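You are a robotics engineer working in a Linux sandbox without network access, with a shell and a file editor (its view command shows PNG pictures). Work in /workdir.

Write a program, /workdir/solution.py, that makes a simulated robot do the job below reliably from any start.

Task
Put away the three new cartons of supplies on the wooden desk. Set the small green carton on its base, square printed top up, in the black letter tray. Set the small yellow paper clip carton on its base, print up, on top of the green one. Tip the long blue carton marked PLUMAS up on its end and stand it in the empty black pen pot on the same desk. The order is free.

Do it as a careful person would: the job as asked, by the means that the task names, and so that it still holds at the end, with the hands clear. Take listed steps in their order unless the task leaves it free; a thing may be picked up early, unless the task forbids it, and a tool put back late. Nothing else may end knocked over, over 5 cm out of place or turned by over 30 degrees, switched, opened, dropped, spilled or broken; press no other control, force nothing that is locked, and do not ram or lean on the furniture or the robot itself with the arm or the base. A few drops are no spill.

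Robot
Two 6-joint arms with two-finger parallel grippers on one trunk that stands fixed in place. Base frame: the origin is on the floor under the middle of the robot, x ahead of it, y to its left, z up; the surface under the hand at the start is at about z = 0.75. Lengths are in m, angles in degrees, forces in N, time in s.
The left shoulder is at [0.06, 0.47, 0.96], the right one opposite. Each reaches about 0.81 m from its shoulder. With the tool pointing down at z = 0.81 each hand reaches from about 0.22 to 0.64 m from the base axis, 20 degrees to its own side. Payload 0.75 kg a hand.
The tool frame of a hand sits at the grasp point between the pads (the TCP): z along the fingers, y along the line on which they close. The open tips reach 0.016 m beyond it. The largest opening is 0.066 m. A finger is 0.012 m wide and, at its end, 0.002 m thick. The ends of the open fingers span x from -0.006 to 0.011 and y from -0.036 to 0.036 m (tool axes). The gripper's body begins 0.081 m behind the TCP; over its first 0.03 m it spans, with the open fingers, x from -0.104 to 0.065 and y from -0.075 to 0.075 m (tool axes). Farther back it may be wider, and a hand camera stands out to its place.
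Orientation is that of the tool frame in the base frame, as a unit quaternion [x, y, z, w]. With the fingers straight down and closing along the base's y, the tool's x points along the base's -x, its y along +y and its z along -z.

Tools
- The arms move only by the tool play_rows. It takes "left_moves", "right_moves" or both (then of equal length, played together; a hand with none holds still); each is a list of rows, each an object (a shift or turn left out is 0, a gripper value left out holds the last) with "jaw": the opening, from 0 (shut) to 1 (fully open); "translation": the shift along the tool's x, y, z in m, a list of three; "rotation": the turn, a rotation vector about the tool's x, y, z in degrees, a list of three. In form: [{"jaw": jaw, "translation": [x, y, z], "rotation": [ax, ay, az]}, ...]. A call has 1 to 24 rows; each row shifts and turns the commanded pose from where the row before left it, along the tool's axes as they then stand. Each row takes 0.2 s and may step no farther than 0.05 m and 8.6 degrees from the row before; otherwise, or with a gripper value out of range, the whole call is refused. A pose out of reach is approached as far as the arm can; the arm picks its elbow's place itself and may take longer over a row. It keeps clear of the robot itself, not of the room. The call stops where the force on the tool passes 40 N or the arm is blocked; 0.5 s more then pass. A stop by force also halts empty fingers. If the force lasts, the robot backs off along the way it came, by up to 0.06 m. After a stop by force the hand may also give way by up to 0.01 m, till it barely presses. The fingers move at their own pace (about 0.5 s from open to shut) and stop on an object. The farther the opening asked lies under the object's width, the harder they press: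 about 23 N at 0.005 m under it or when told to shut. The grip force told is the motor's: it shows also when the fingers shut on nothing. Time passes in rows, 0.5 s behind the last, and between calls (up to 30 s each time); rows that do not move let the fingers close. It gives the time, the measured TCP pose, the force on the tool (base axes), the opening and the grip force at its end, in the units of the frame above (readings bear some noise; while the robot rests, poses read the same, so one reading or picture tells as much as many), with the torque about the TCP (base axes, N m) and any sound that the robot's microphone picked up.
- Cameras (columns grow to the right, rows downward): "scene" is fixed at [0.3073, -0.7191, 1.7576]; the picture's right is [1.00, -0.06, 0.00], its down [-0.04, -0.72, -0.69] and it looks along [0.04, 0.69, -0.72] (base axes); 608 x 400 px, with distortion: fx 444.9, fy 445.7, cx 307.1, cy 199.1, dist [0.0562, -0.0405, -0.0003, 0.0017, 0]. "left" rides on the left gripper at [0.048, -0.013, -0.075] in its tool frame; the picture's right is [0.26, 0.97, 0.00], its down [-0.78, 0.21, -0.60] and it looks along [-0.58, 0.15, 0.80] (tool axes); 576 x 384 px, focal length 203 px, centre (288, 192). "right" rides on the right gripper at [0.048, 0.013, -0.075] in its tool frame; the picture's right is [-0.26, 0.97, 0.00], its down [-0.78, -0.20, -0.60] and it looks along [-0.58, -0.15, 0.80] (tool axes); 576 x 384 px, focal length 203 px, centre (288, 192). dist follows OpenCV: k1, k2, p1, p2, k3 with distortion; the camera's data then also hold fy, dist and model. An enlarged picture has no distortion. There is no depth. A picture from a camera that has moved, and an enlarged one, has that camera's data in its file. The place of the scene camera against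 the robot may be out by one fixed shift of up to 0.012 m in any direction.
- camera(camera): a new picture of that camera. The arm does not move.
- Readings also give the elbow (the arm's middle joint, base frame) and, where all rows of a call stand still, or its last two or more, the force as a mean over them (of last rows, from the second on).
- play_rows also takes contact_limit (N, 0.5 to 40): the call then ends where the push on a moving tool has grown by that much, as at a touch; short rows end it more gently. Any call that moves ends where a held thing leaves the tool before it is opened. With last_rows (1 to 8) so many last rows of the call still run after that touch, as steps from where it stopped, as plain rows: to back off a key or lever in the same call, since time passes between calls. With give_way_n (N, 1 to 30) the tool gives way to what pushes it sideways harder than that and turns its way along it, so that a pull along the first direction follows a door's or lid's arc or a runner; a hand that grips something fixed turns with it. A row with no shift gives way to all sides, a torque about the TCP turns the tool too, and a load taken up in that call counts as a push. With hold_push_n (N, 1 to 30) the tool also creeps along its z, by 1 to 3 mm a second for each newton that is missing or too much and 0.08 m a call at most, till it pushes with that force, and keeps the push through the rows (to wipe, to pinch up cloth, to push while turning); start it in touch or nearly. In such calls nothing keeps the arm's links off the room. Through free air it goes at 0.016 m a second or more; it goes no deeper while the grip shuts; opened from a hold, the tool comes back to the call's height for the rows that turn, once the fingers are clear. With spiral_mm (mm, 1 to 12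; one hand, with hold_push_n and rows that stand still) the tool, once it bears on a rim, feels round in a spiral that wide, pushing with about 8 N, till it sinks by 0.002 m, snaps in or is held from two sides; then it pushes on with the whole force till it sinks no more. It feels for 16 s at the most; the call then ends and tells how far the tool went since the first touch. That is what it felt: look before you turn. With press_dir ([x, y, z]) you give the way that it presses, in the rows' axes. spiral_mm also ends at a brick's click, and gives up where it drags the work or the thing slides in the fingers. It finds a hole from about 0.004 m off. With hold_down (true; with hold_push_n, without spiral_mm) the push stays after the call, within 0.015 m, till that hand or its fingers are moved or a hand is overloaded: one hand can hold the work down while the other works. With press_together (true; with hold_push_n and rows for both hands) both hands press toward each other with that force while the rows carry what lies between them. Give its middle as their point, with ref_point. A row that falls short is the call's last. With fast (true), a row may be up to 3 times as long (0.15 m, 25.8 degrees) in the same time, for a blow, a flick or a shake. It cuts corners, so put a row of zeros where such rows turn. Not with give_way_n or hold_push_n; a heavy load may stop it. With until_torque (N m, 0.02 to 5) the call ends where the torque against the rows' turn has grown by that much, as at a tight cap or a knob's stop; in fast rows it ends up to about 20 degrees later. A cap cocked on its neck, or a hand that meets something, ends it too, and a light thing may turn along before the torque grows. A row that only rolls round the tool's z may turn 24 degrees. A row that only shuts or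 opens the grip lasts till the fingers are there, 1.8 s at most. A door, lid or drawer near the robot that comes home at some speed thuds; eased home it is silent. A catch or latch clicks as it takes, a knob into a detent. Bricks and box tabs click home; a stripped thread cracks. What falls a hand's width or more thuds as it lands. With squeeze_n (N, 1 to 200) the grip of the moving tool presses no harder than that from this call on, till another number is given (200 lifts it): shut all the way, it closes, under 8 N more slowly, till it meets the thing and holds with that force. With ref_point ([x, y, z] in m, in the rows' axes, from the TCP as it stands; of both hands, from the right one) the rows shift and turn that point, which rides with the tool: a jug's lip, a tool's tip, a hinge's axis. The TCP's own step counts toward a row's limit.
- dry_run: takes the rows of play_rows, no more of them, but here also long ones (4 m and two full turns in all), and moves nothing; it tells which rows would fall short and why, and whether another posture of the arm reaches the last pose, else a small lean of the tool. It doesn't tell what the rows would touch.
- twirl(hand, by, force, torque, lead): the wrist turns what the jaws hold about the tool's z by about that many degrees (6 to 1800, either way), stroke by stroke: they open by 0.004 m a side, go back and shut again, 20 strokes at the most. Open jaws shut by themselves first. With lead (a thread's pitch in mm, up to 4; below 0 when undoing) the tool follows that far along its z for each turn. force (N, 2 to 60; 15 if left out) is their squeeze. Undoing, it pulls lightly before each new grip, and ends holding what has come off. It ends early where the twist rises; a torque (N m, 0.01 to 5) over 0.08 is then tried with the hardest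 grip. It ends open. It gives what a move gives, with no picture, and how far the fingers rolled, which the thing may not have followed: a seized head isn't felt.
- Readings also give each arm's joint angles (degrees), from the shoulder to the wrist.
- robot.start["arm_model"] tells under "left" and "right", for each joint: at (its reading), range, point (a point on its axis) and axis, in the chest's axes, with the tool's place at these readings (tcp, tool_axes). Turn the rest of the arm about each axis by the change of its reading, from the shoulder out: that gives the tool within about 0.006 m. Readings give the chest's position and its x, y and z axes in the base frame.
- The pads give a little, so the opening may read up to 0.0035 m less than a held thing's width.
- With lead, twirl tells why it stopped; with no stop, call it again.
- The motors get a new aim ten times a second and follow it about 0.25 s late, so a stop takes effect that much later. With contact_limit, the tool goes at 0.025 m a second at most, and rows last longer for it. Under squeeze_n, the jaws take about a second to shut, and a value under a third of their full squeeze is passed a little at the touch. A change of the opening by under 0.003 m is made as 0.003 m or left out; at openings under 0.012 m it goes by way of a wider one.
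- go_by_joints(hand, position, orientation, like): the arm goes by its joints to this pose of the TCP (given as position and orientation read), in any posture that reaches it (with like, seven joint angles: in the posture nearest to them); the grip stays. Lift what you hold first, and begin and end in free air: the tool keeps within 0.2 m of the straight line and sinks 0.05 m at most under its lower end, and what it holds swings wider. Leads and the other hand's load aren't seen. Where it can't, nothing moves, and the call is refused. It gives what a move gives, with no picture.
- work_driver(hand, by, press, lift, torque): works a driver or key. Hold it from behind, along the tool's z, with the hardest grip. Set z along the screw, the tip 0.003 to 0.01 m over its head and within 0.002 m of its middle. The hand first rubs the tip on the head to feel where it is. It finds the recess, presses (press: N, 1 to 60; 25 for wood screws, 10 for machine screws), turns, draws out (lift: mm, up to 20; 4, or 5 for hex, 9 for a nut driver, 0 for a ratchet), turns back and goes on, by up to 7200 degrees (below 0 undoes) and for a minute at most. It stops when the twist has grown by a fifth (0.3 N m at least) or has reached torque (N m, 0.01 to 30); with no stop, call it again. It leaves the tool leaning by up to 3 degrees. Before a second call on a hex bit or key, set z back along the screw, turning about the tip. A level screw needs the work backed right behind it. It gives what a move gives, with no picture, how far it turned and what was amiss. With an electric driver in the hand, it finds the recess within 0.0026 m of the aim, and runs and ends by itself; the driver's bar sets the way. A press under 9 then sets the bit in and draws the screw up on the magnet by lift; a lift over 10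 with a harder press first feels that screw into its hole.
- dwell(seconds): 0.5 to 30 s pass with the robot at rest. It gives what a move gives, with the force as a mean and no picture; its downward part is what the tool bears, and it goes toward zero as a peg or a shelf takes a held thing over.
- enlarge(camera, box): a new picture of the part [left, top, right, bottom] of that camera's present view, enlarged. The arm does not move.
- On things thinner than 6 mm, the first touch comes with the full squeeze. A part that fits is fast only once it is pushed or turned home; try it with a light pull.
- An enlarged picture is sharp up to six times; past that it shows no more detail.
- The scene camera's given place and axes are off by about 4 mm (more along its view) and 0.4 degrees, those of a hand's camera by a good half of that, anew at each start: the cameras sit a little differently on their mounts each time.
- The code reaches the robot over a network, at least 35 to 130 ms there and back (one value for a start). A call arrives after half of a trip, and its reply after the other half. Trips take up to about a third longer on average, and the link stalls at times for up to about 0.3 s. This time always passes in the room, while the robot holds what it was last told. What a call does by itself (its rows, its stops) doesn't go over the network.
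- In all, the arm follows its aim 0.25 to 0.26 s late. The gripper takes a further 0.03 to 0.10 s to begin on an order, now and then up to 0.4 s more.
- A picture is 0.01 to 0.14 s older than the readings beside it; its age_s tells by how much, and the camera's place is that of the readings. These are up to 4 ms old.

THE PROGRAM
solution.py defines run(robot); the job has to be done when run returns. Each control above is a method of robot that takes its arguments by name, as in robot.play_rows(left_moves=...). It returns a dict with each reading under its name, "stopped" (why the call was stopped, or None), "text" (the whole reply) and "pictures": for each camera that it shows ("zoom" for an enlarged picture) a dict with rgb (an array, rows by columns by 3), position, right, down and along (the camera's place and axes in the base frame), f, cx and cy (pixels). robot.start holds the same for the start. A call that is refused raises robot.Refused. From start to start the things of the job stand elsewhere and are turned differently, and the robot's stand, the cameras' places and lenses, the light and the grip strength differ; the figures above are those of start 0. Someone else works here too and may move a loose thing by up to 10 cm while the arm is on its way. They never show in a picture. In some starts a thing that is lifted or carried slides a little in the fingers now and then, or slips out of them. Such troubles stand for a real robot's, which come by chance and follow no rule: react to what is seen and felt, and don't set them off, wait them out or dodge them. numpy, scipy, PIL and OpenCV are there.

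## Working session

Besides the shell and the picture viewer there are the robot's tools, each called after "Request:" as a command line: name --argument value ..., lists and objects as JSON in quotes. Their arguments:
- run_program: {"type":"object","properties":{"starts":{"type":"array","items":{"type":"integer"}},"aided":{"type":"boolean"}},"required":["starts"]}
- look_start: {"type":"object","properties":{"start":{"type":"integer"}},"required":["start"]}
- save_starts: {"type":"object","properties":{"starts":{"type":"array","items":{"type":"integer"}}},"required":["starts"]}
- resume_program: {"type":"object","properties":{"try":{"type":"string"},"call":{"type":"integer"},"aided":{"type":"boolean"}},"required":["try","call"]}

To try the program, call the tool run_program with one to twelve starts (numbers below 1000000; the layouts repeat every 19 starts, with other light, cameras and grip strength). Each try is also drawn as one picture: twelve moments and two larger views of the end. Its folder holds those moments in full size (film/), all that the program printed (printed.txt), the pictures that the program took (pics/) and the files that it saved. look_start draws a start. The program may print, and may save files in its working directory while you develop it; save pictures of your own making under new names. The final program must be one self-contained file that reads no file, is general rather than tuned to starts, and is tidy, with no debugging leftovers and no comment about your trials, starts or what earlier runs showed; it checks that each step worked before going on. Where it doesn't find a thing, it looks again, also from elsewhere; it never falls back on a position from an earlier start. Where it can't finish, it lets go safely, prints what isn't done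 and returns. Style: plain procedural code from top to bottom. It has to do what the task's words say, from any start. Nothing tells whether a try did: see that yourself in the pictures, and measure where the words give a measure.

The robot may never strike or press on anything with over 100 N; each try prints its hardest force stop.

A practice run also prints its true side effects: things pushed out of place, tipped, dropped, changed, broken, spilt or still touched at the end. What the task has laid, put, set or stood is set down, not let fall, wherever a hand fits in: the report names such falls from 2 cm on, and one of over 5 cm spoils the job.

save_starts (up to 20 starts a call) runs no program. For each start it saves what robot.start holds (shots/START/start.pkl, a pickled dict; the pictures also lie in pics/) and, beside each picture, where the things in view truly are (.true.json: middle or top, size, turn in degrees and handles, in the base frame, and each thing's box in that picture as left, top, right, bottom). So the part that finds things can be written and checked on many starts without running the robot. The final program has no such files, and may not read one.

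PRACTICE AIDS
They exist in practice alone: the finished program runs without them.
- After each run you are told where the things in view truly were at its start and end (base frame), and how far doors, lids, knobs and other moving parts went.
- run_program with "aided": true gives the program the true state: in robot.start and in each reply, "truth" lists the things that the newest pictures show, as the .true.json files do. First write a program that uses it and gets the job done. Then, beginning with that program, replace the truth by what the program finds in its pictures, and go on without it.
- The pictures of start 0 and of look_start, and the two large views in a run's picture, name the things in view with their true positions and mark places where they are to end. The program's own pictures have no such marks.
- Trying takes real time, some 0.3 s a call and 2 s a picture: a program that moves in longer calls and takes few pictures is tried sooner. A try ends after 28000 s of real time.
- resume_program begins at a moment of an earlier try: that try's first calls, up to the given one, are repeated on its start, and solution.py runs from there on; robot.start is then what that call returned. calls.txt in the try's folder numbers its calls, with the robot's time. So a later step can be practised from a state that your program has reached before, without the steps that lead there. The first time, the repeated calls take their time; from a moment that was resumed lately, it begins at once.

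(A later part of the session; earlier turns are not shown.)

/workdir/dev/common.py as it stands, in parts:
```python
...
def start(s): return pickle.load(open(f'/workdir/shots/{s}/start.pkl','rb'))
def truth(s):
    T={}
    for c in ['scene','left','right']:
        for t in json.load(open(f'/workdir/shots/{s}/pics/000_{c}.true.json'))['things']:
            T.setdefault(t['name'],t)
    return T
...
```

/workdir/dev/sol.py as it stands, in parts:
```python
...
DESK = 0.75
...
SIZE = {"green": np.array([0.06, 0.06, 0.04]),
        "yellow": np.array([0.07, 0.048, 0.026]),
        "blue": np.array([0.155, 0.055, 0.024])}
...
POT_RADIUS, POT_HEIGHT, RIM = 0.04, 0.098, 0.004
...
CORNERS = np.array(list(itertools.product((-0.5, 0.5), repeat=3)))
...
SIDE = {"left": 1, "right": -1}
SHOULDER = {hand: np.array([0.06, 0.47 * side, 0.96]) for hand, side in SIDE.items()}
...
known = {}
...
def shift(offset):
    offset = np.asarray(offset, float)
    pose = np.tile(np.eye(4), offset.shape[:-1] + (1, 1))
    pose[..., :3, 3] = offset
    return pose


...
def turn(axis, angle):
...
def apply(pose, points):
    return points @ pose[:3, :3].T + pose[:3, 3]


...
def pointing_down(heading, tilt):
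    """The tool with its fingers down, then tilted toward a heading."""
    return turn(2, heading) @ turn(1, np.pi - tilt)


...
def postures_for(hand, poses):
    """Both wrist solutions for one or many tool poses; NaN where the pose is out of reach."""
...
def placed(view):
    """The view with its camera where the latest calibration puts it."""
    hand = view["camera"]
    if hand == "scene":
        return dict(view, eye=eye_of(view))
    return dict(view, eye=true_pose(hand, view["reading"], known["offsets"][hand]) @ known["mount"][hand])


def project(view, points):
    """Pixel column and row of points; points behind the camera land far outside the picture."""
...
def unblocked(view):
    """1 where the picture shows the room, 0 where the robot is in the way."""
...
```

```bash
        gaps[:, :-7] = np.minimum(gaps[:, :-7], post_distance(points[:, :-7], shoulder, 0.075, 0.99))
    body = np.nonzero((HAND_BALLS[:, 2] < -0.08) & (HAND_BALLS[:, 2] > -0.12))[0]
    folded = np.linalg.norm(balls[:, body, None] - balls[:, None, -14:], axis=-1).min(2) - BALL_RADII[body] - 0.035
    room = ndimage.map_coordinates(known["room"], np.moveaxis((points - GRID_START) / CELL, -1, 0), order=1,
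                                   mode="nearest")
    return (50 * short_of((gaps - radii).min(1), 0.025) + 30 * short_of(folded.min(1), 0.015)
            + 6 * np.sqrt(short_of((room - radii).min(1), 0.025)))


def strain(joints):
    """A cost for postures near the ends of the joints' ranges."""
    return 60 * short_of(np.minimum(joints - LOWEST, HIGHEST - joints), np.radians(14)).sum(-1)


def best_postures(hand, passes, handled=None, load=np.zeros((0, 3))):
    """For each run of tool poses, the cost of passing through them and the posture at the first."""
    joints = postures_for(hand, passes).swapaxes(1, 2)
    wrists = passes[..., :2, 3] - HAND * passes[..., :2, 2] - SHOULDER[hand][:2]
    costs = (strain(joints) + 15 * short_of(abs(joints[..., 4]), np.radians(28)) + (joints[..., 3] / 1.8) ** 4
             + 30 * short_of(joints[..., 2] - ELBOW_BEND, np.radians(50))
             + (40 * short_of(np.linalg.norm(wrists, axis=-1), 0.14) + 3 * (1 + passes[..., 2, 2]))[:, None])
    costs = np.nan_to_num(costs + 3 * np.maximum(np.ptp(joints, axis=2).max(-1, keepdims=True) - 0.7, 0), nan=1e6)
    hopeful = costs.max(2) < TOO_COSTLY
    if hopeful.any():
        costs[hopeful] += crowding(hand, joints[hopeful].reshape(-1, 6), handled, load).reshape(hopeful.sum(), -1)
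    totals = (costs.max(2) + costs.mean(2)) / 2
    return totals.min(1), joints[np.arange(len(passes)), totals.argmin(1), 0]

EOF
cat > p5_move.py <<'EOF'

# ---------------------------------------------------------------- moving

def note(hand, reply):
    """Keep a move's readings; a move that was stopped is trouble."""
    known["reading"] = reply
    if reply["stopped"]:
        known["aim"][hand] = read_joints(hand, reply)
        raise Trouble(f"the {hand} arm was stopped: {reply['stopped']}")


def load_of(hand):
    """Points on the carton in this hand, in the tool's frame."""
    if hand not in known["held"]:
        return np.zeros((0, 3))
    name, in_tool = known["held"][hand]
    return apply(in_tool, np.vstack([CORNERS, CORNERS * [0.33, 1, 1]]) * SIZE[name])


def nearest_postures(hand, poses):
    """The postures along a run of tool poses, going on from the arm's present one."""
    path = [posture(hand)]
    for both in postures_for(hand, np.array(poses)):
        both = path[-1] + (both - path[-1] + np.pi) % (2 * np.pi) - np.pi
        path.append(both[np.argmin(abs(both - path[-1]).sum(1))])
    if np.isnan(path).any():
        raise Trouble(f"the {hand} arm does not reach that far")
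    return np.array(path[1:])


def aim_for(hand, joints, rising):
    """What to ask of the soft joints so that they come to rest at a posture, by the way that each is moving."""
    up, down = np.array([0.22, -0.15, 0.25, 0.28, 0.28, 0.28]), np.array([-0.22, 0.42, -0.83, -0.28, -0.28, -0.28])
    down[1] -= 1.59 * np.sin(joints[1] + ELBOW_BEND) + 2.38 * np.sin(joints[1] + joints[2])
    lead = np.radians(np.where(rising, up, np.minimum(down, up - 0.4))) + known["lag"][hand][rising * 1, np.arange(6)]
    return joints - known["offsets"][hand] + lead


def learn_lag(hand, joints, rising, moved):
    """Note by how much the joints that moved have missed a posture."""
    miss = np.clip(joints - nearest_postures(hand, [tool_pose(hand)])[0], -0.008, 0.008) * moved
    known["lag"][hand][rising * 1, np.arange(6)] += 0.8 * miss
    known["lag"][hand] = np.clip(known["lag"][hand], -0.015, 0.015)


def glide(robot, hand, target, step=0.015, learn=True):
    """Move the tool along a straight line, by a step each row."""
    start = tool_pose(hand)
    rotation, offset = rotation_between(start, target), target[:3, 3] - start[:3, 3]
    count = int(max(np.linalg.norm(offset) / step, np.linalg.norm(rotation) / 0.07)) + 1
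    shares = np.linspace(0, 1, count + 1)
    path = nearest_postures(hand, [nudged(start, share * rotation, share * offset) for share in shares])
    rising, moved = np.diff(path, axis=0) > 0, np.ptp(path, axis=0) > 0.0007
    rows, aim = [], known["aim"][hand]
    for joints, way in zip(path, np.vstack([rising[:1], rising])):
        last, aim = aim, np.where(moved, aim_for(hand, joints, way), aim)
        distance, angle = apart(*arm_frames(hand, np.array([last, aim]))[2])
        poses = arm_frames(hand, np.linspace(last, aim, int(max(distance / 0.04, angle / 0.12)) + 2))[2]
        rows += [{"translation": change[:3, 3].tolist(),
                  "rotation": Rotation.from_matrix(change[:3, :3]).as_rotvec(degrees=True).tolist()}
                 for change in np.linalg.inv(poses[:-1]) @ poses[1:]]
    known["aim"][hand] = aim
    for first in range(0, len(rows), 24):
        note(hand, robot.play_rows(**{hand + "_moves": rows[first:first + 24]}))
    if learn:
        learn_lag(hand, path[-1], rising[-1], moved)


def travel(robot, hand, end):
    """Go to a posture by the joints, with a detour where the direct way comes close to something."""
    start, random = posture(hand), np.random.default_rng(0)
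    detours = random.normal(size=(300, 6)) * np.linspace(0, 1, 300)[:, None] * np.radians([20, 30, 30, 20, 30, 40])
    vias, shares = (start + end) / 2 + detours, np.linspace(0.08, 1, 12)[:, None, None]
    paths = np.concatenate([start + shares * (vias - start), end + shares * (vias - end)]).reshape(-1, 6)
    costs = (crowding(hand, paths, load=load_of(hand)) + strain(paths)).reshape(24, -1)
    best = np.argmin(costs.mean(0) + costs.max(0) + 3 * np.linalg.norm(detours, axis=1) + detours.any(1))
    stops = [start, vias[best], end] if best else [start, end]
    for first, last in zip(stops, stops[1:]):
        pieces = int((abs(last - first) / np.radians([50, 50, 60, 60, 60, 120])).max()) + 1
        for joints in np.linspace(first, last, pieces + 1)[1:]:
            aim = aim_for(hand, joints, last > first)
            pose = arm_frames(hand, aim)[2]
            reply = robot.go_by_joints(hand=hand, position=pose[:3, 3].tolist(),
                                       orientation=Rotation.from_matrix(pose[:3, :3]).as_quat().tolist(),
                                       like=np.degrees(np.insert(aim, 2, 0)).tolist())
            known["aim"][hand] = aim
            note(hand, reply)


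def travel_to_best(robot, hand, passes, costs=0, handled=None):
    """Go to the first pose of whichever run of tool poses costs least."""
    own, postures = best_postures(hand, np.array(passes), handled, np.zeros((0, 3)) if handled else load_of(hand))
    best = np.argmin(own + costs)
    if own[best] > TOO_COSTLY:
        raise Trouble(f"the {hand} arm has no room to go there")
    travel(robot, hand, postures[best])


def go_to_lookout(robot, hand, heading, tilt):
    bearing = pointing_down(np.radians(heading * SIDE[hand]), np.radians(tilt))
    place = SHOULDER[hand] + turn(2, np.radians(heading * SIDE[hand]))[:3, :3] @ [0.22, 0, 0.14]
    travel_to_best(robot, hand, [[shift(place) @ bearing]])


def set_jaw(robot, hand, jaw):
    note(hand, robot.play_rows(**{hand + "_moves": [{"jaw": jaw}, {}]}, squeeze_n=SQUEEZE))


def lower_till_touch(robot, hand, target, depth):
    """Go down past a pose in small steps till the tool stays behind. False if it meets nothing within a depth."""
    for below in np.arange(-0.003, depth, 0.003):
        glide(robot, hand, lifted(target, -below), step=0.005, learn=False)
        if tool_pose(hand)[2, 3] > target[2, 3] - below + 0.0022:
            return True
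    return False

EOF
cat > p6_look.py <<'EOF'

# ---------------------------------------------------------------- looking

def surface_at(point):
    return FLOOR if "tray" in known["poses"] and outside_tray(point) < 0 else DESK


def spot(robot, view, name):
    """Look closely at each likely place of a carton or the pot in a fresh view. Gives its pose or None."""
    for point in (pot_spots(view) if name == "pot" else colour_spots(view, name))[:3]:
        if name == "pot":
            pose = fit_pot(take_close_up(robot, view["camera"], point + [0, 0, POT_HEIGHT], 0.08), point, 0.02)
        else:
            close_up = take_close_up(robot, view["camera"], point, SIZE[name][0] / 2 + 0.05)
            pose = search_carton(close_up, name, point, surface_at(point))
        if pose is not None:
            return pose
    return None


def look_around(robot, names):
    """Look from one lookout after another till these things are found; the first time, map the room as well."""
    poses, first_time, views = known["poses"], not known["views"], []
    for count, (heading, tilt) in enumerate(LOOKOUTS, 1):
        if all(name in poses for name in names) and known["views"]:
            break
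        for hand in SIDE:
            go_to_lookout(robot, hand, heading, tilt)
        views += [take_view(robot, camera) for camera in ("scene", "left", "right")]
        for name, view in itertools.product(names, views[-3:]):
            if name not in poses and name != "tray" and (pose := spot(robot, view, name)) is not None:
                poses[name] = pose
        if count == 3 and first_time:
            for hand in SIDE:
                calibrate_mount(hand, [view for view in views if view["camera"] == hand])
        if count >= 3:
            known["views"] = views
            if "tray" not in poses and (pose := search_tray([placed(view) for view in views])) is not None:
                poses["tray"] = pose
            map_room()


def past_load(view):
    """The view without the parts that held cartons cover."""
    for hand, (name, in_tool) in known["held"].items():
        view = hide(view, name, tool_pose(hand) @ in_tool)
    return view


def look_at(robot, hand, points, bearings, distance, costs=0):
    """Bring the tool, in one of some bearings, to where its camera sees points past the fingers and their load."""
    view = past_load(view_from(hand, known["lens"][hand]))
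    clear = cv2.erode(view["open"], disc(18), borderValue=0)
    spots = np.mgrid[-0.24:0.05:0.03, -0.15:0.16:0.03, 0.02:0.28:0.03].reshape(3, -1).T
    poses = (shift(points.mean(0)) @ np.array(bearings)[:, None] @ shift(-spots)).reshape(-1, 4, 4)
    in_tool = (points - poses[:, None, :3, 3]) @ poses[:, :3, :3]
    seen = sample(clear, project(dict(view, eye=known["mount"][hand]), in_tool)).mean(1)
    eyes = poses @ known["mount"][hand]
    sight = points.mean(0) - eyes[:, :3, 3]
    away = np.linalg.norm(sight, axis=1)
    costs = (np.repeat(np.broadcast_to(costs, len(bearings)), len(spots)) + 40 * (1 - seen)
             + ((away - distance) / 0.04) ** 2 + 40 * short_of(-sight[:, 2] / away, 0.85)
             + 8 * (1 - (sight * eyes[:, :3, 2]).sum(1) / away) + 20 * short_of(poses[:, 2, 3] - DESK - 0.08, 0.05))
    chosen = np.argsort(costs)[:600]
    travel_to_best(robot, hand, poses[chosen, None], costs[chosen])


def sight_carton(robot, hand, name, calibrate=False):
    """Measure a carton that the hand's camera is facing. Gives how far it lies from where it was thought to be."""
    view, before = past_load(take_view(robot, hand)), known["poses"].pop(name)
    pose = refind_carton(view, name, before)
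    if pose is None:
        pose = spot(robot, view, name)
    if pose is None:
        pose, calibrate = spot(robot, past_load(take_view(robot, "scene")), name), False
        if pose is None:
            raise Trouble(f"the {name} carton is not where it was")
        known["poses"][name] = pose
        return np.inf
    if calibrate:
        in_tool = np.linalg.inv(tool_pose(hand)) @ pose
        known["sightings"][hand].append((name, known["reading"], in_tool))
        calibrate_joints(hand)
        pose = tool_pose(hand) @ in_tool
    known["poses"][name] = pose
    distance, angle = apart(before, pose)
    return distance + 0.05 * angle


def look_at_carton(robot, hand, name, swing=0, tilt=0):
    """Turn the hand's camera on a carton, as nearly from a given side and tilt, in degrees, as there is room for."""
    pose = known["poses"][name]
    choices = np.array(list(itertools.product((-50, -25, 0, 25, 50), (-30, -15, 0, 15, 30))))
    bearings = pointing_down(heading_from(hand, pose[:3, 3]) + np.radians(swing + choices[:, 0]),
                             np.radians(tilt + choices[:, 1]))
    look_at(robot, hand, apply(pose, CORNERS * SIZE[name]), bearings, 0.21, ((choices / [20, 12]) ** 2).sum(1))


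def study(robot, hand, name):
    """Calibrate an arm by looking at a carton from three sides."""
    for swing, tilt in ((0, 20), (45, -5), (-45, -5)):
        look_at_carton(robot, hand, name, swing, tilt)
        sight_carton(robot, hand, name, calibrate=True)
    map_room()


def holds(hand, name, in_tool):
    """Whether the fingers stand as far apart as the carton between them is wide."""
    return -0.007 < known["reading"][hand + "_width"] - SIZE[name][np.argmax(abs(in_tool[1, :3]))] < 0.004


def sight_load(robot, hand):
    """Measure how the carton sits in the fingers. Gives the view and how far the carton has slid."""
    name, before = known["held"][hand]
    if not holds(hand, name, before):
        raise Trouble(f"the {name} carton is not in the fingers")
    view, tool = take_view(robot, hand), tool_pose(hand)
    pose = best_fit(view, name, [tool @ before])
    if pose is None:
        swung = tool @ shift(PAD) @ turn(1, np.radians([0, -12, 12, -25, 25, -45, 45, -70, 70])) @ shift(-PAD) @ before
        pose = best_fit(view, name, [lifted(guess, -drop) for guess in swung for drop in (0, 0.007, 0.015)])
    if pose is None:
        raise Trouble(f"the {name} carton cannot be made out in the fingers")
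    known["held"][hand] = name, np.linalg.inv(tool) @ pose
    distance, angle = apart(tool @ before, pose)
    return past_load(view), distance + 0.07 * angle


def sight_destination(robot, hand, name):
    """With a carton in the hand, measure the green carton or the pot from beside where the hand will come down."""
    place = known["poses"][DESTINATION[name]]
    bearing = frame(plan_set_down(hand, name, goals_for(name))[:3, :3])
    leans = np.array([0, -15, 15, -30, 30, -45, 45])
    bearings, costs = bearing @ turn(1, np.radians(leans)), (leans / 15) ** 2
    if name == "yellow":
        look_at(robot, hand, apply(place, face_grid("green", FACES[0], 0.015).reshape(-1, 3)), bearings, 0.19, costs)
        return sight_carton(robot, hand, "green")
    rim = apply(place, turn(2, np.arange(16) * np.pi / 8)[:, :3, :3] @ [POT_RADIUS, 0, POT_HEIGHT])
    look_at(robot, hand, rim, bearings, 0.22, costs)
    view = past_load(take_close_up(robot, hand, rim.mean(0), 0.1))
    pose = fit_pot(view, known["poses"].pop("pot")[:3, 3], 0.045)
    if pose is not None:
        known["poses"]["pot"] = pose
        return apart(place, pose)[0]
    for camera in (hand, "scene"):
        if (pose := spot(robot, past_load(take_view(robot, camera)), "pot")) is not None:
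            known["poses"]["pot"] = pose
            return np.inf
    raise Trouble("the pen pot is not where it was")

EOF
cat > p7_plan.py <<'EOF'

# ---------------------------------------------------------------- planning

def levelled(name):
    """A carton's pose, set level if it is nearly so."""
    pose = known["poses"][name]
    flat = frame(resting(name, pose)[:3, :3], pose[:3, 3])
    return flat if apart(pose, flat)[1] < 0.07 else pose


def grasps_for(name):
    """Poses of the tool in the carton's frame from which it can be taken as it lies, and a cost for each."""
    pose, grasps, costs = known["poses"][name], [], []
    axis = np.argmax(abs(pose[2, :3]))
    down = -np.sign(pose[2, axis]) * np.eye(3)[axis]
    for across in np.vstack([np.eye(3), -np.eye(3)]):
        if across[axis] or abs(across) @ SIZE[name] > OPENING - 0.005:
            continue
        for along, tilt in itertools.product((-0.042, 0, 0.042) if name == "blue" else (0,), range(-56, 57, 8)):
            grasp = (frame(np.column_stack([np.cross(across, down), across, down]), [along, 0, 0])
                     @ turn(1, np.radians(tilt)) @ shift(-PAD))
            eye = (grasp @ known["mount"]["right"])[:3, 3] + down * SIZE[name] / 2 - [along, 0, 0]
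            grasps.append(grasp)
            costs.append(12 * short_of(-eye @ down / np.linalg.norm(eye), 0.6))
    return np.array(grasps), np.array(costs)


def goals_for(name):
    """Poses in which a carton is put away, and a cost for each."""
    place, angles = known["poses"][DESTINATION[name]], np.radians(np.arange(0, 360, 15))
    if name == "green":
        spots = np.mgrid[-0.05:0.06:0.025, -0.08:0.09:0.04, 0:1].reshape(3, -1).T
        goals = lifted(place, FLOOR - DESK + SIZE[name][2] / 2) @ shift(spots)[:, None] @ turn(2, angles)
        return goals.reshape(-1, 4, 4), np.repeat(((spots / [0.03, 0.05, 1]) ** 2).sum(1), len(angles))
    if name == "yellow":
        goals = lifted(levelled("green"), (SIZE["green"][2] + SIZE[name][2]) / 2) @ turn(2, angles)
        return goals, 3 * abs(np.sin(2 * angles))
    on_end = turn(2, angles)[:, None] @ turn(1, np.radians([90, -90]))
    return (lifted(place, FLOOR - DESK + SIZE[name][0] / 2) @ on_end).reshape(-1, 4, 4), np.zeros(2 * len(angles))


def spare_goals(name, pose):
    """Poses on bare desk from which a carton is easily taken again, and a cost for each."""
    cells = desk_cells(CELL, DESK)[::3, ::3]
    room = np.min([known["bare"][::3, ::3]] + [distance_to(other, cells) for other in known["poses"] if other != name], 0)
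    place = known["poses"].get(DESTINATION[name], pose)[:3, 3]
    shoulder = min(SHOULDER.values(), key=lambda shoulder: np.linalg.norm(shoulder - place))
    costs = (200 * short_of(room, SIZE[name][0] / 2 + 0.03) + 5 * np.linalg.norm(cells - pose[:3, 3], axis=2)
             + 25 * abs(np.linalg.norm((cells - shoulder)[..., :2], axis=2) - 0.42)).ravel()
    chosen, yaws = np.argsort(costs)[:6], turn(2, np.radians(np.arange(0, 360, 30)))
    # A carton that cannot be turned print up in one go gets there by way of standing on its end.
    stances = [(np.eye(4), 0), (frame(resting(name, pose)[:3, :3]), 60)]
    if name != "blue":
        stances += [(turn(1, np.pi / 2), 20), (turn(1, -np.pi / 2), 20)]
    goals = [shift(cells.reshape(-1, 3)[chosen])[:, None] @ yaws @ resting(name, stance, 0) for stance, _ in stances]
    return np.reshape(goals, (-1, 4, 4)), np.repeat([costs[chosen] + extra for _, extra in stances], len(yaws))


def way_down(name, goals, grasp):
    """For each pose of a carton, the tool's poses at carrying height over it and down at it."""
    heights = np.maximum(CARRY_HEIGHT - goals[:, 2, 3] + abs(goals[:, 2, :3]) @ SIZE[name] / 2, 0.04)
    return np.stack([shift(np.outer(heights, [0, 0, 1])) @ goals @ grasp, goals @ grasp], 1)


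def way_in(name, grasp):
    """The tool's poses in front of a carton, lifted with it, and at it."""
    above, at = way_down(name, levelled(name)[None], grasp)[0]
    return [at @ shift([0, 0, -0.085]), above, at]


def plan_move(name, goals, goal_costs):
    """The cheapest hand and grasp to bring a carton to one of some poses, after their cost."""
    grasps, grasp_costs = grasps_for(name)
    best = (np.inf, None, None)
    for hand in SIDE:
        pick_costs, postures = best_postures(hand, np.array([way_in(name, grasp) for grasp in grasps]), name)
        for i in np.argsort(pick_costs + grasp_costs):
            if pick_costs[i] + grasp_costs[i] > min(best[0], TOO_COSTLY):
                break
            costs, ends = best_postures(hand, way_down(name, goals, grasps[i]), name)
            cost = pick_costs[i] + grasp_costs[i] + np.nanmin(
                np.r_[costs + goal_costs + 0.4 * abs(ends - postures[i]).sum(1), np.inf])
            if cost < best[0]:
                best = (cost, hand, grasps[i])
    return best


def plan_pick_up(name):
    """The hand and grasp for a carton, and whether they take it all the way or only to a better place on the desk."""
    cost, hand, grasp = plan_move(name, *goals_for(name))
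    if cost > TOO_COSTLY / 2 and (cost > TOO_COSTLY or name not in known["shifted"]):
        spare_cost, spare_hand, spare_grasp = plan_move(name, *spare_goals(name, known["poses"][name]))
        if spare_cost < min(cost - 30, 1.5 * TOO_COSTLY):
            return spare_hand, spare_grasp, False
    if cost > 1.5 * TOO_COSTLY:
        raise Trouble(f"neither hand can move the {name} carton safely")
    return hand, grasp, True


def plan_set_down(hand, name, choices):
    """The tool's pose that puts the carton in the hand into the best of some poses."""
    passes = way_down(name, choices[0], np.linalg.inv(known["held"][hand][1]))
    costs, postures = best_postures(hand, passes, name)
    best = np.argmin(costs + choices[1] + 0.8 * np.nan_to_num(abs(postures - posture(hand))).sum(1))
    if costs[best] > TOO_COSTLY:
        raise Trouble(f"the {name} carton cannot be set down there as it is held")
    return passes[best, 1]

EOF
cat > p8_job.py <<'EOF'

# ---------------------------------------------------------------- the job

def close_in(robot, hand, name, grasp):
    """Bring the open fingers down beside a carton, looking at each step. False if it has been moved meanwhile."""
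    upright = abs((levelled(name) @ grasp)[2, 2])
    entry = (abs(levelled(name)[2, :3]) @ SIZE[name] / 2 + 0.008) / upright
    clearance = (OPENING - abs(grasp[:3, 1]) @ SIZE[name]) / 2
    back = entry + 0.016
    for _ in range(10):
        glide(robot, hand, levelled(name) @ grasp @ shift([0, 0, -back]), step=0.01)
        if sight_carton(robot, hand, name) > 0.015:
            glide(robot, hand, tool_pose(hand) @ shift([0, 0, back - 0.085]))
            return False
        miss = np.linalg.inv(levelled(name) @ grasp) @ tool_pose(hand)
        if abs(miss[1, 3]) > clearance - 0.0015 and back > 0:
            back = back - 0.004 if back > entry + 0.005 else entry + 0.016
        elif back > 0:
            back = entry - 0.006 if back > entry else 0
        elif np.linalg.norm(miss[:3, 3]) < 0.006:
            return True
    raise Trouble(f"the fingers do not get round the {name} carton")


def pick_up(robot, name):
    """Take a carton and lift it. Gives the hand, and whether the grasp suits the carton's destination."""
    for _ in range(6):
        hand, grasp, direct = plan_pick_up(name)
        if len(known["sightings"][hand]) < 3:
            study(robot, hand, name)
            continue
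        travel_to_best(robot, hand, [way_in(name, grasp)], handled=name)
        if sight_carton(robot, hand, name, calibrate=True) < 0.03 and close_in(robot, hand, name, grasp):
            above = way_in(name, grasp)[1]
            known["held"][hand] = name, np.linalg.inv(tool_pose(hand)) @ known["poses"].pop(name)
            set_jaw(robot, hand, 0)
            sight_load(robot, hand)
            glide(robot, hand, above)
            sight_load(robot, hand)
            return hand, direct
    raise Trouble(f"the {name} carton does not stay where it is seen")


def carry_over(robot, hand, name, choices):
    """Carry the carton to above the best of some poses. Gives that pose, and the view from there."""
    for _ in range(3):
        in_tool = known["held"][hand][1]
        goal = plan_set_down(hand, name, choices) @ in_tool
        travel_to_best(robot, hand, way_down(name, goal[None], np.linalg.inv(in_tool)), handled=name)
        view, slid = sight_load(robot, hand)
        if slid < 0.008:
            return goal, view
    raise Trouble(f"the {name} carton keeps sliding in the fingers")


def carry_to_destination(robot, hand, name):
    """Carry the carton to above its destination as that now stands. Gives the pose in which to set it down."""
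    for _ in range(5):
        if name != "green" and sight_destination(robot, hand, name) > 0.04:
            continue
        goal, view = carry_over(robot, hand, name, goals_for(name))
        if name != "green":
            return goal
        before = known["poses"]["tray"]
        known["poses"]["tray"] = fit_tray([view, past_load(take_view(robot, "scene"))], before, 0.12)[0]
        if apart(before, known["poses"]["tray"])[0] < 0.015:
            return goal
    raise Trouble(f"the place for the {name} carton does not stay where it is seen")


def release(robot, hand):
    """Open the fingers and draw them back and up."""
    set_jaw(robot, hand, 1)
    if hand in known["held"]:
        name, in_tool = known["held"].pop(hand)
        known["poses"][name] = tool_pose(hand) @ in_tool
    if tool_pose(hand)[2, 3] < CARRY_HEIGHT + 0.05:
        glide(robot, hand, lifted(tool_pose(hand) @ shift([0, 0, -0.06]), 0.045), step=0.012)


def set_down(robot, hand, name, goal):
    """Lower the carton into a pose till it bears, let go and measure where it stands."""
    for height in (POT_HEIGHT + 0.004, POT_HEIGHT - 0.016, 0.02) if name == "blue" else (0.02,):
        target = lifted(goal, height) @ np.linalg.inv(known["held"][hand][1])
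        glide(robot, hand, target, step=0.01)
        if tool_pose(hand)[2, 3] > target[2, 3] + 0.006:
            raise Trouble(f"the {name} carton has met something on its way down")
        sight_load(robot, hand)
    if not lower_till_touch(robot, hand, goal @ np.linalg.inv(known["held"][hand][1]), 0.016):
        raise Trouble(f"nothing bears the {name} carton")
    release(robot, hand)
    sight_carton(robot, hand, name)


def is_put_away(name):
    """Whether a carton, as last seen, stands as the task asks."""
    if name not in known["poses"] or DESTINATION[name] not in known["poses"]:
        return False
    pose, place = known["poses"][name], known["poses"][DESTINATION[name]]
    aside, above = np.linalg.norm((pose - place)[:2, 3]), pose[2, 3] - FLOOR
    if name == "green":
        return pose[2, 2] > 0.99 and outside_tray(pose[:3, 3]) < -0.03 and abs(above - SIZE[name][2] / 2) < 0.012
    if name == "yellow":
        return pose[2, 2] > 0.99 and aside < 0.014 and abs(above - SIZE["green"][2] - SIZE[name][2] / 2) < 0.012
    return abs(pose[2, 0]) > 0.93 and aside < 0.03 and abs(above - SIZE[name][0] / 2) < 0.015


def put_away(robot, name):
    """One go at putting a carton away. False if it has only been brought to where it is easier to take."""
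    look_around(robot, [name, DESTINATION[name]])
    for thing in (name, DESTINATION[name]):
        if thing not in known["poses"]:
            raise Trouble(f"no camera finds the {thing} one")
    hand, direct = pick_up(robot, name)
    if not direct:
        known["shifted"].add(name)
        set_aside(robot, hand)
        return False
    set_down(robot, hand, name, carry_to_destination(robot, hand, name))
    if not is_put_away(name):
        raise Trouble(f"the {name} carton does not stand as it should")
    return True


def set_aside(robot, hand):
    """Set the carton in the hand down on bare desk."""
    name, in_tool = known["held"][hand]
    goal = carry_over(robot, hand, name, spare_goals(name, tool_pose(hand) @ in_tool))[0]
    set_down(robot, hand, name, goal)


def free_hands(robot):
    """Set down whatever is still held and bring both hands, open, up out of the way."""
    for hand in SIDE:
        try:
            if hand in known["held"] and not holds(hand, *known["held"][hand]):
                del known["held"][hand]
            if hand in known["held"]:
                name, in_tool = known["held"][hand]
                glide(robot, hand, way_down(name, (tool_pose(hand) @ in_tool)[None], np.linalg.inv(in_tool))[0, 0])
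                set_aside(robot, hand)
            elif tool_pose(hand)[2, 3] < CARRY_HEIGHT - 0.02 or known["reading"][hand + "_width"] < OPENING - 0.003:
                release(robot, hand)
            if tool_pose(hand)[2, 3] < SHOULDER[hand][2] + 0.11:
                go_to_lookout(robot, hand, *LOOKOUTS[2])
        except (Trouble, robot.Refused) as trouble:
            print(f"Freeing the {hand} hand: {trouble}.")


def begin(robot):
    start, chest = robot.start, np.array(robot.start["chest axes"]).T
    known.update(reading=start, lens=start["pictures"], poses={}, held={}, views=[], shifted=set(),
                 stand=frame(chest, start["chest position"] - chest @ [0, 0, SHOULDER["left"][2]]),
                 room=np.ones(GRID_SHAPE), mount={}, offsets={}, lag={}, aim={}, sightings={})
    for hand in SIDE:
        known["mount"][hand] = np.linalg.inv(read_pose(hand, start)) @ eye_of(start["pictures"][hand])
        known["offsets"][hand], known["lag"][hand] = np.zeros(6), np.zeros((2, 6))
        known["aim"][hand], known["sightings"][hand] = read_joints(hand, start), []


def run(robot):
    begin(robot)
    look_around(robot, [*SIZE, "tray", "pot"])
    done = set()
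    for name in SIZE:
        for _ in range(2):
            if name in done or (name == "yellow" and "green" not in done):
                break
            try:
                if put_away(robot, name):
                    done.add(name)
            except (Trouble, robot.Refused) as trouble:
                print(f"Trouble: {trouble}.")
                free_hands(robot)
        if name != "green":
            free_hands(robot)
    for name in SIZE:
        if name not in done:
            print(f"Not done: the {name} carton is not put away.")
EOF
sed -i 's/^from scipy.spatial.transform import Rotation/from scipy.spatial import KDTree\nfrom scipy.spatial.transform import Rotation/' p0_head.py
cat > wrap.py <<'EOF'


# ======================= development wrapper (not part of the final program)
import pickle as _pickle, time as _time, traceback as _tb
_NAME={'green':'eyelet box','yellow':'paper clip box','blue':'pen box','tray':'letter tray','pot':'pen pot'}
_LOG=[]; _TR={}; _OUT=[]
def _say(*a): _OUT.append(f"[{len(_LOG)-1} {known['reading']['t']:.0f}s] "+' '.join(str(x) for x in a))
def _r(a,k=1,d=1): return np.round(np.asarray(a,float)*k,d).tolist()
def _strip(r):
    r=dict(r); r['pictures']={k:dict(p,rgb=cv2.imencode('.png',p['rgb'],[cv2.IMWRITE_PNG_COMPRESSION,1])[1]) for k,p in (r.get('pictures') or {}).items()}; return r
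class _Rec:
    def __init__(s,robot):
        s.r=robot; s.start=robot.start; s.Refused=robot.Refused; _LOG.append(('start',{},_strip(robot.start)))
        for t in robot.start.get('truth') or []: _TR[t['name']]=t
    def __getattr__(s,n):
        def f(**k):
            try: r=getattr(s.r,n)(**k)
            except s.Refused as e: _LOG.append((n,k,str(e))); _say('REFUSED',n,e); raise
            _LOG.append((n,k,_strip(r)))
            for t in r.get('truth') or []: _TR[t['name']]=t
            if r.get('stopped'): _say('STOP',n,r['stopped'])
            return r
        return f
def _err(n,pose):
    t=_TR.get(_NAME[n])
    if t is None or pose is None: return ''
    return f"err {_r(pose[:3,3]-t['centre'],1000,0)} yaw {(np.degrees(np.arctan2(pose[1,0],pose[0,0]))-t['yaw']+180)%360-180:.1f}"
def _hook(name,after):
    f=globals()[name]
    def g(*a,**k):
        t0=_time.process_time()
        try: r=f(*a,**k)
        except Trouble as e: _say(name,'TROUBLE',e); raise
        try: m=after(r,*a,**k)
        except Exception as e: m='hook '+repr(e)
        dt=_time.process_time()-t0
        if m is not None: _say(name,m,f'({dt:.1f}s)' if dt>1 else '')
        return r
    globals()[name]=g
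def _tilt(T): return round(float(np.degrees(np.arccos(np.clip(abs(T[2,:3]).max(),-1,1)))),1)
_LK=[0]
def _fc(r,*a,**k): _LK[0]=round(float(r[1]),2)
_hook('fit_carton',_fc)
_hook('spot',lambda r,robot,view,n:f"{view['camera']} {n} {'-' if r is None else _r(r[:3,3],1,3)} {_err(n,r)} lk {_LK[0]}")
_hook('search_tray',lambda r,v:f"{None if r is None else _r(r[:3,3],1,3)} {_err('tray',r)}")
_hook('fit_tray',lambda r,v,near,reach:f"{r[1]:.2f} moved {apart(near,r[0])[0]*1000:.0f} {_err('tray',r[0])}" if reach>.05 else None)
_hook('sight_carton',lambda r,robot,h,n,calibrate=False:f"{h} {n} moved {r*1000:.1f} lk {_LK[0]} tilt {_tilt(known['poses'][n])} z {known['poses'][n][2,3]:.4f} {_err(n,known['poses'][n])}"+(f" off {_r(np.degrees(known['offsets'][h]))}" if calibrate else ''))
_hook('sight_load',lambda r,robot,h:f"slid {r[1]*1000:.1f} lk {_LK[0]} w {known['reading'][h+'_width']*1000:.1f} F {known['reading'][h+'_grip_force']} pad {_r(apply(np.linalg.inv(known['held'][h][1]),PAD),1000)} tilt {_tilt(tool_pose(h)@known['held'][h][1])} {_err(known['held'][h][0],tool_pose(h)@known['held'][h][1])}")
_hook('sight_destination',lambda r,robot,h,n:f"moved {r*1000:.1f} {_err(DESTINATION[n],known['poses'][DESTINATION[n]])}")
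_hook('glide',lambda r,robot,h,T,**k:f"miss(tool) {_r((np.linalg.inv(T)@tool_pose(h))[:3,3],1000)} dz {(tool_pose(h)-T)[2,3]*1000:.1f} ang {np.degrees(apart(T,tool_pose(h))[1]):.1f} F {_r(known['reading'][h+'_contact_force'],1,0)}")
_hook('travel',lambda r,robot,h,q:f"{h} {_r(np.degrees(q),1,0)} miss {_r(np.degrees(posture(h)-q))} at {_r(tool_pose(h)[:3,3],1,2)}")
_hook('plan_move',lambda r,n,*a:f"{n} cost {r[0]:.1f} {r[1]} "+('' if r[2] is None else f"z {_r(r[2][:3,2],1,2)} x {_r(r[2][:3,0],1,2)}"))
_hook('lower_till_touch',lambda r,robot,h,T,d:f"{r} at {(tool_pose(h)-T)[2,3]*1000:.1f}")
_hook('map_room',lambda r:'')
_hook('put_away',lambda r,robot,n:f'{n} {r}')
_run=run
def run(robot,save=True):
    try: _run(_Rec(robot))
    except Exception: print(_tb.format_exc()[-700:]); _OUT.append(_tb.format_exc())
    if save:
        _pickle.dump(_LOG,open('log.pkl','wb')); open('trace.txt','w').write('\n'.join(_OUT)+'\n')
EOF
python3 build.py wrap.py; python3 -c "import sol"; wc sol.py; df -h /workdir | tail -1
```

```text
 1436  8171 72462 sol.py
/dev/vda        252G  1.6G   80G   2% /
```

```bash
cd /workdir/dev; cat > off.py <<'EOF'
import common as C, sol as S, numpy as np, cv2, pickle, glob, json, time, types
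from sol import *
NAME={'green':'eyelet box','yellow':'paper clip box','blue':'pen box','tray':'letter tray','pot':'pen pot'}
np.set_printoptions(precision=3,suppress=True,linewidth=170)
def init(st): begin(types.SimpleNamespace(start=st))
def mk(p,cam,reading):
    v=placed(dict(p,camera=cam,reading=reading)); v['open']=unblocked(v); return v
def tpose(t):
    T=shift(t['centre'])@turn(2,np.radians(t['yaw']))
    if t['name'] in ('letter tray','pen pot'): T[2,3]=DESK
    return T
def drawbox(im,v,T,size,col=(255,0,0)):
    uv=project(v,apply(T,CORNERS*size))
    for i in range(8):
        for j in range(i):
            if abs(CORNERS[i]-CORNERS[j]).sum()==1: cv2.line(im,np.round(uv[i]).astype(int).tolist(),np.round(uv[j]).astype(int).tolist(),col,1)
def drawpot(im,v,c,col=(255,0,0)):
    a=np.linspace(0,6.283,40)
    for z in (0,POT_HEIGHT): cv2.polylines(im,[np.round(project(v,np.c_[c[0]+.04*np.cos(a),c[1]+.04*np.sin(a),0*a+DESK+z])).astype(np.int32)],True,col,1)
def load(run):
    L=pickle.load(open(glob.glob(f'/workdir/runs/{run}/log.pkl')[-1],'rb'))
    for n,k,r in L:
        if isinstance(r,dict):
            for p in r['pictures'].values(): p['rgb']=cv2.imdecode(p['rgb'],1)
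    return L
EOF
cat > t2.py <<'EOF'
from off import *
for s in range(19):
    st=C.start(s); init(st); tr=C.truth(s); st=dict(st); known['reading']=st
    for h in SIDE:
        q=postures_for(h,shift(SHOULDER[h]+[.22,0,.14])@pointing_down(0,.52))[0]; st[h+'_joint angles']=np.degrees(np.insert(q,2,0))
    known['poses']={n:tpose(tr[NAME[n]]) for n in NAME}; o=f'{s:2d} '; t0=time.time()
    for n in SIZE:
        c,h,g=plan_move(n,*goals_for(n))
        if h is None: o+=f'{n} none '; continue
        known['held']={h:(n,np.linalg.inv(g))}; P=known['poses'][n]@g
        try: T=plan_set_down(h,n,goals_for(n))
        except Trouble: o+=f'{n} {c:.0f} trouble'; continue
        known['poses'][n]=T@np.linalg.inv(g)
        o+=f"| {n[0]} {h[0]} {c:5.1f} tilt {np.degrees(np.arcsin(P[2,0])):3.0f}->{np.degrees(np.arctan2(T[2,0],-T[2,2])):3.0f} "
        if n=='blue': o+=str(np.round(np.degrees(best_postures(h,P[None,None],n)[1][0])))+str(np.round(np.degrees(best_postures(h,T[None,None],n)[1][0])))
    print(o,round(time.time()-t0,1))
EOF
python3 t2.py
```

```text
 0 | g r   2.0 tilt  24-> 24 | y r   2.6 tilt -24->-24 | b l   3.6 tilt   8->-82 [ 12.  29. 108.   4.  50.  18.][  7.  37. 111.   6. -50.  -3.] 0.4
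 1 | g r   3.4 tilt -24->-24 | y r   4.1 tilt  24-> 24 | b l  77.5 tilt -32-> 58 [ 15.  70.  32.  32.  81. -98.][ 18.  54.  56.  39.  15. 136.] 0.5
 2 | g r   3.0 tilt  24-> 24 | y r   1.9 tilt  24-> 24 | b l   3.9 tilt   8->-82 [ 9. 35. 98.  1. 56.  4.][  1.  47.  88.   5. -37.  -4.] 0.4
 3 | g r   1.0 tilt   0->  0 | y r   1.4 tilt   8->  8 | b l   4.4 tilt   8->-82 [  11.   33.  101.   -4.   39. -157.][  8.  44.  95.  14. -42.  -9.] 1.4
 4 | g r   4.9 tilt  24-> 24 | y r   1.9 tilt  24-> 24 | b l   4.5 tilt  24->-66 [-2. 56. 59. 25. 72. 69.][  2.  46.  76. -89. -38.  68.] 0.3
 5 | g r   2.8 tilt  16-> 16 | y r   1.7 tilt  24-> 24 | b l   4.6 tilt -16-> 74 [  5.  30. 109.   4.  25.  -9.][  -6.   53.   71.  -89.  -58. -120.] 0.6
 6 | g r   3.5 tilt -24->-24 | y r   2.5 tilt -24->-24 | b l   4.7 tilt -16-> 74 [ 14.  33. 102.   6.  29. -15.][ 24.  57.  62.  87. -50. 115.] 0.4
 7 | g r   1.9 tilt  24-> 24 | y r   2.0 tilt  24-> 24 | b l   4.1 tilt   0->-90 [ 15.  27. 112.  -0.  41.  -6.][  9.  56.  76.   4. -42.  -3.] 0.8
 8 | g l   2.4 tilt -16->-16 | y l   2.6 tilt -24->-24 | b l   4.0 tilt -24-> 66 [-51.  29. 116. -17.  56. 154.][-29.  35. 102. -72.  73. -45.] 0.5
 9 | g r   1.7 tilt  16-> 16 | y r   5.8 tilt  32-> 32 | b l   7.4 tilt   8->-82 [ 12.  46.  76.   8.  54. 122.][  4.  59.  62. -27. -26.  23.] 0.7
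10 | g r   2.0 tilt  24-> 24 | y r   1.7 tilt  24-> 24 | b l   4.8 tilt  24->-66 [ 8. 42. 87. 31. 43. 99.][ 24.  55.  58. -84.  22.  94.] 0.5
11 | g r   2.4 tilt  16-> 16 | y r   2.4 tilt  16-> 16 | b l   3.5 tilt  32->-58 [ 32.  49.  77. -22.  80. -35.][  -2.   40.   84.   77.   43. -106.] 0.8
12 | g l   4.4 tilt  24-> 24 | y l   1.1 tilt  24-> 24 | b l   6.0 tilt   0->-90 [-92.  12. 147.   1.  22.  17.][-46.  40. 122. -75.  94. 162.] 0.3
13 | g r   2.9 tilt  24-> 24 | y r   1.8 tilt  24-> 24 | b l   5.6 tilt   8->-82 [ 21.  51.  66.  -8.  66. -68.][ 22.  58.  64.  37. -29. -31.] 0.5
14 | g r   3.9 tilt -24->-24 | y r   3.2 tilt -24->-24 | b l   4.4 tilt  24->-66 [-3. 45. 81. 30. 51. 89.][  9.  54.  61.  84.  32. -98.] 0.5
15 | g r   1.8 tilt  16-> 16 | y r   1.7 tilt  16-> 16 | b l   4.5 tilt   8->-82 [  13.   36.   95.   -5.   42. -150.][  6.  47.  88. -14. -38.  10.] 0.9
16 | g r   1.8 tilt  24-> 24 | y r   2.0 tilt -24->-24 | b l   4.4 tilt   8->-82 [ 12.  43.  80.  -6.  63. -39.][  8.  56.  68. -46. -35.  37.] 0.8
17 | g l   7.2 tilt  32-> 32 | y l   4.6 tilt  32-> 32 | b l   3.6 tilt  32->-58 [-110.   31.  119.   23.   58.   22.][-44.  30. 105. -67.  65. 129.] 0.4
18 | g r   5.5 tilt  24-> 24 | y r   2.8 tilt  32-> 32 | b l   6.4 tilt -24-> 66 [ 14.  33. 105. -36.  41. 102.][-4. 57. 55. 82. 20. 89.] 0.3
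```

Request:
run_program --starts '[2]' --aided true

```text
start 2: the program ran to its end; ended at 256 s after 231 calls; force stops 0; side effects: none; picture: runs/007_start2/film.png
truly, at the start (base frame, m): eyelet box middle [0.383, -0.117, 0.77], turned 15.0 degrees; letter tray middle [0.695, -0.296, 0.782], turned 45.0 degrees; paper clip box middle [0.323, -0.283, 0.763], turned -47.0 degrees; pen box middle [0.421, 0.407, 0.762], turned 175.0 degrees; pen pot middle [0.741, 0.468, 0.799], turned 62.0 degrees; notepad middle [0.398, 0.172, 0.754], turned -9.0 degrees; desk phone zero key middle [0.611, 0.148, 0.788], slid to -0.0 (shut 0.0, open 0.002); desk phone nine key middle [0.627, 0.126, 0.794], slid to -0.0 (shut 0.0, open 0.002)
truly, at the end (base frame, m): eyelet box middle [0.626, -0.228, 0.774], turned -91.0 degrees; letter tray middle [0.695, -0.296, 0.783], turned 45.0 degrees; paper clip box middle [0.627, -0.226, 0.807], turned -15.0 degrees; pen box middle [0.509, 0.632, 0.762], turned 90.0 degrees; pen pot middle [0.741, 0.467, 0.799], turned 62.0 degrees; computer mouse middle [0.372, 0.522, 0.769], turned -97.0 degrees
truly, parts that move: desk phone zero key slides from 0 (shut) to 2 (open) mm: -0 at the start, -0 to -0 on the way, -0 at the end; desk phone nine key slides from 0 (shut) to 2 (open) mm: -0 at the start, -0 to -0 on the way, -0 at the end; print computer print key slides from 0 (shut) to 3 (open) mm: -0 at the start, -0 to -0 on the way, -0 at the end
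Trouble: it found no way there; nothing moved.
Trouble: the blue carton cannot be made out in the fingers.
Trouble: the blue carton cannot be made out in the fingers.
Not done: the blue carton is not put away.
```

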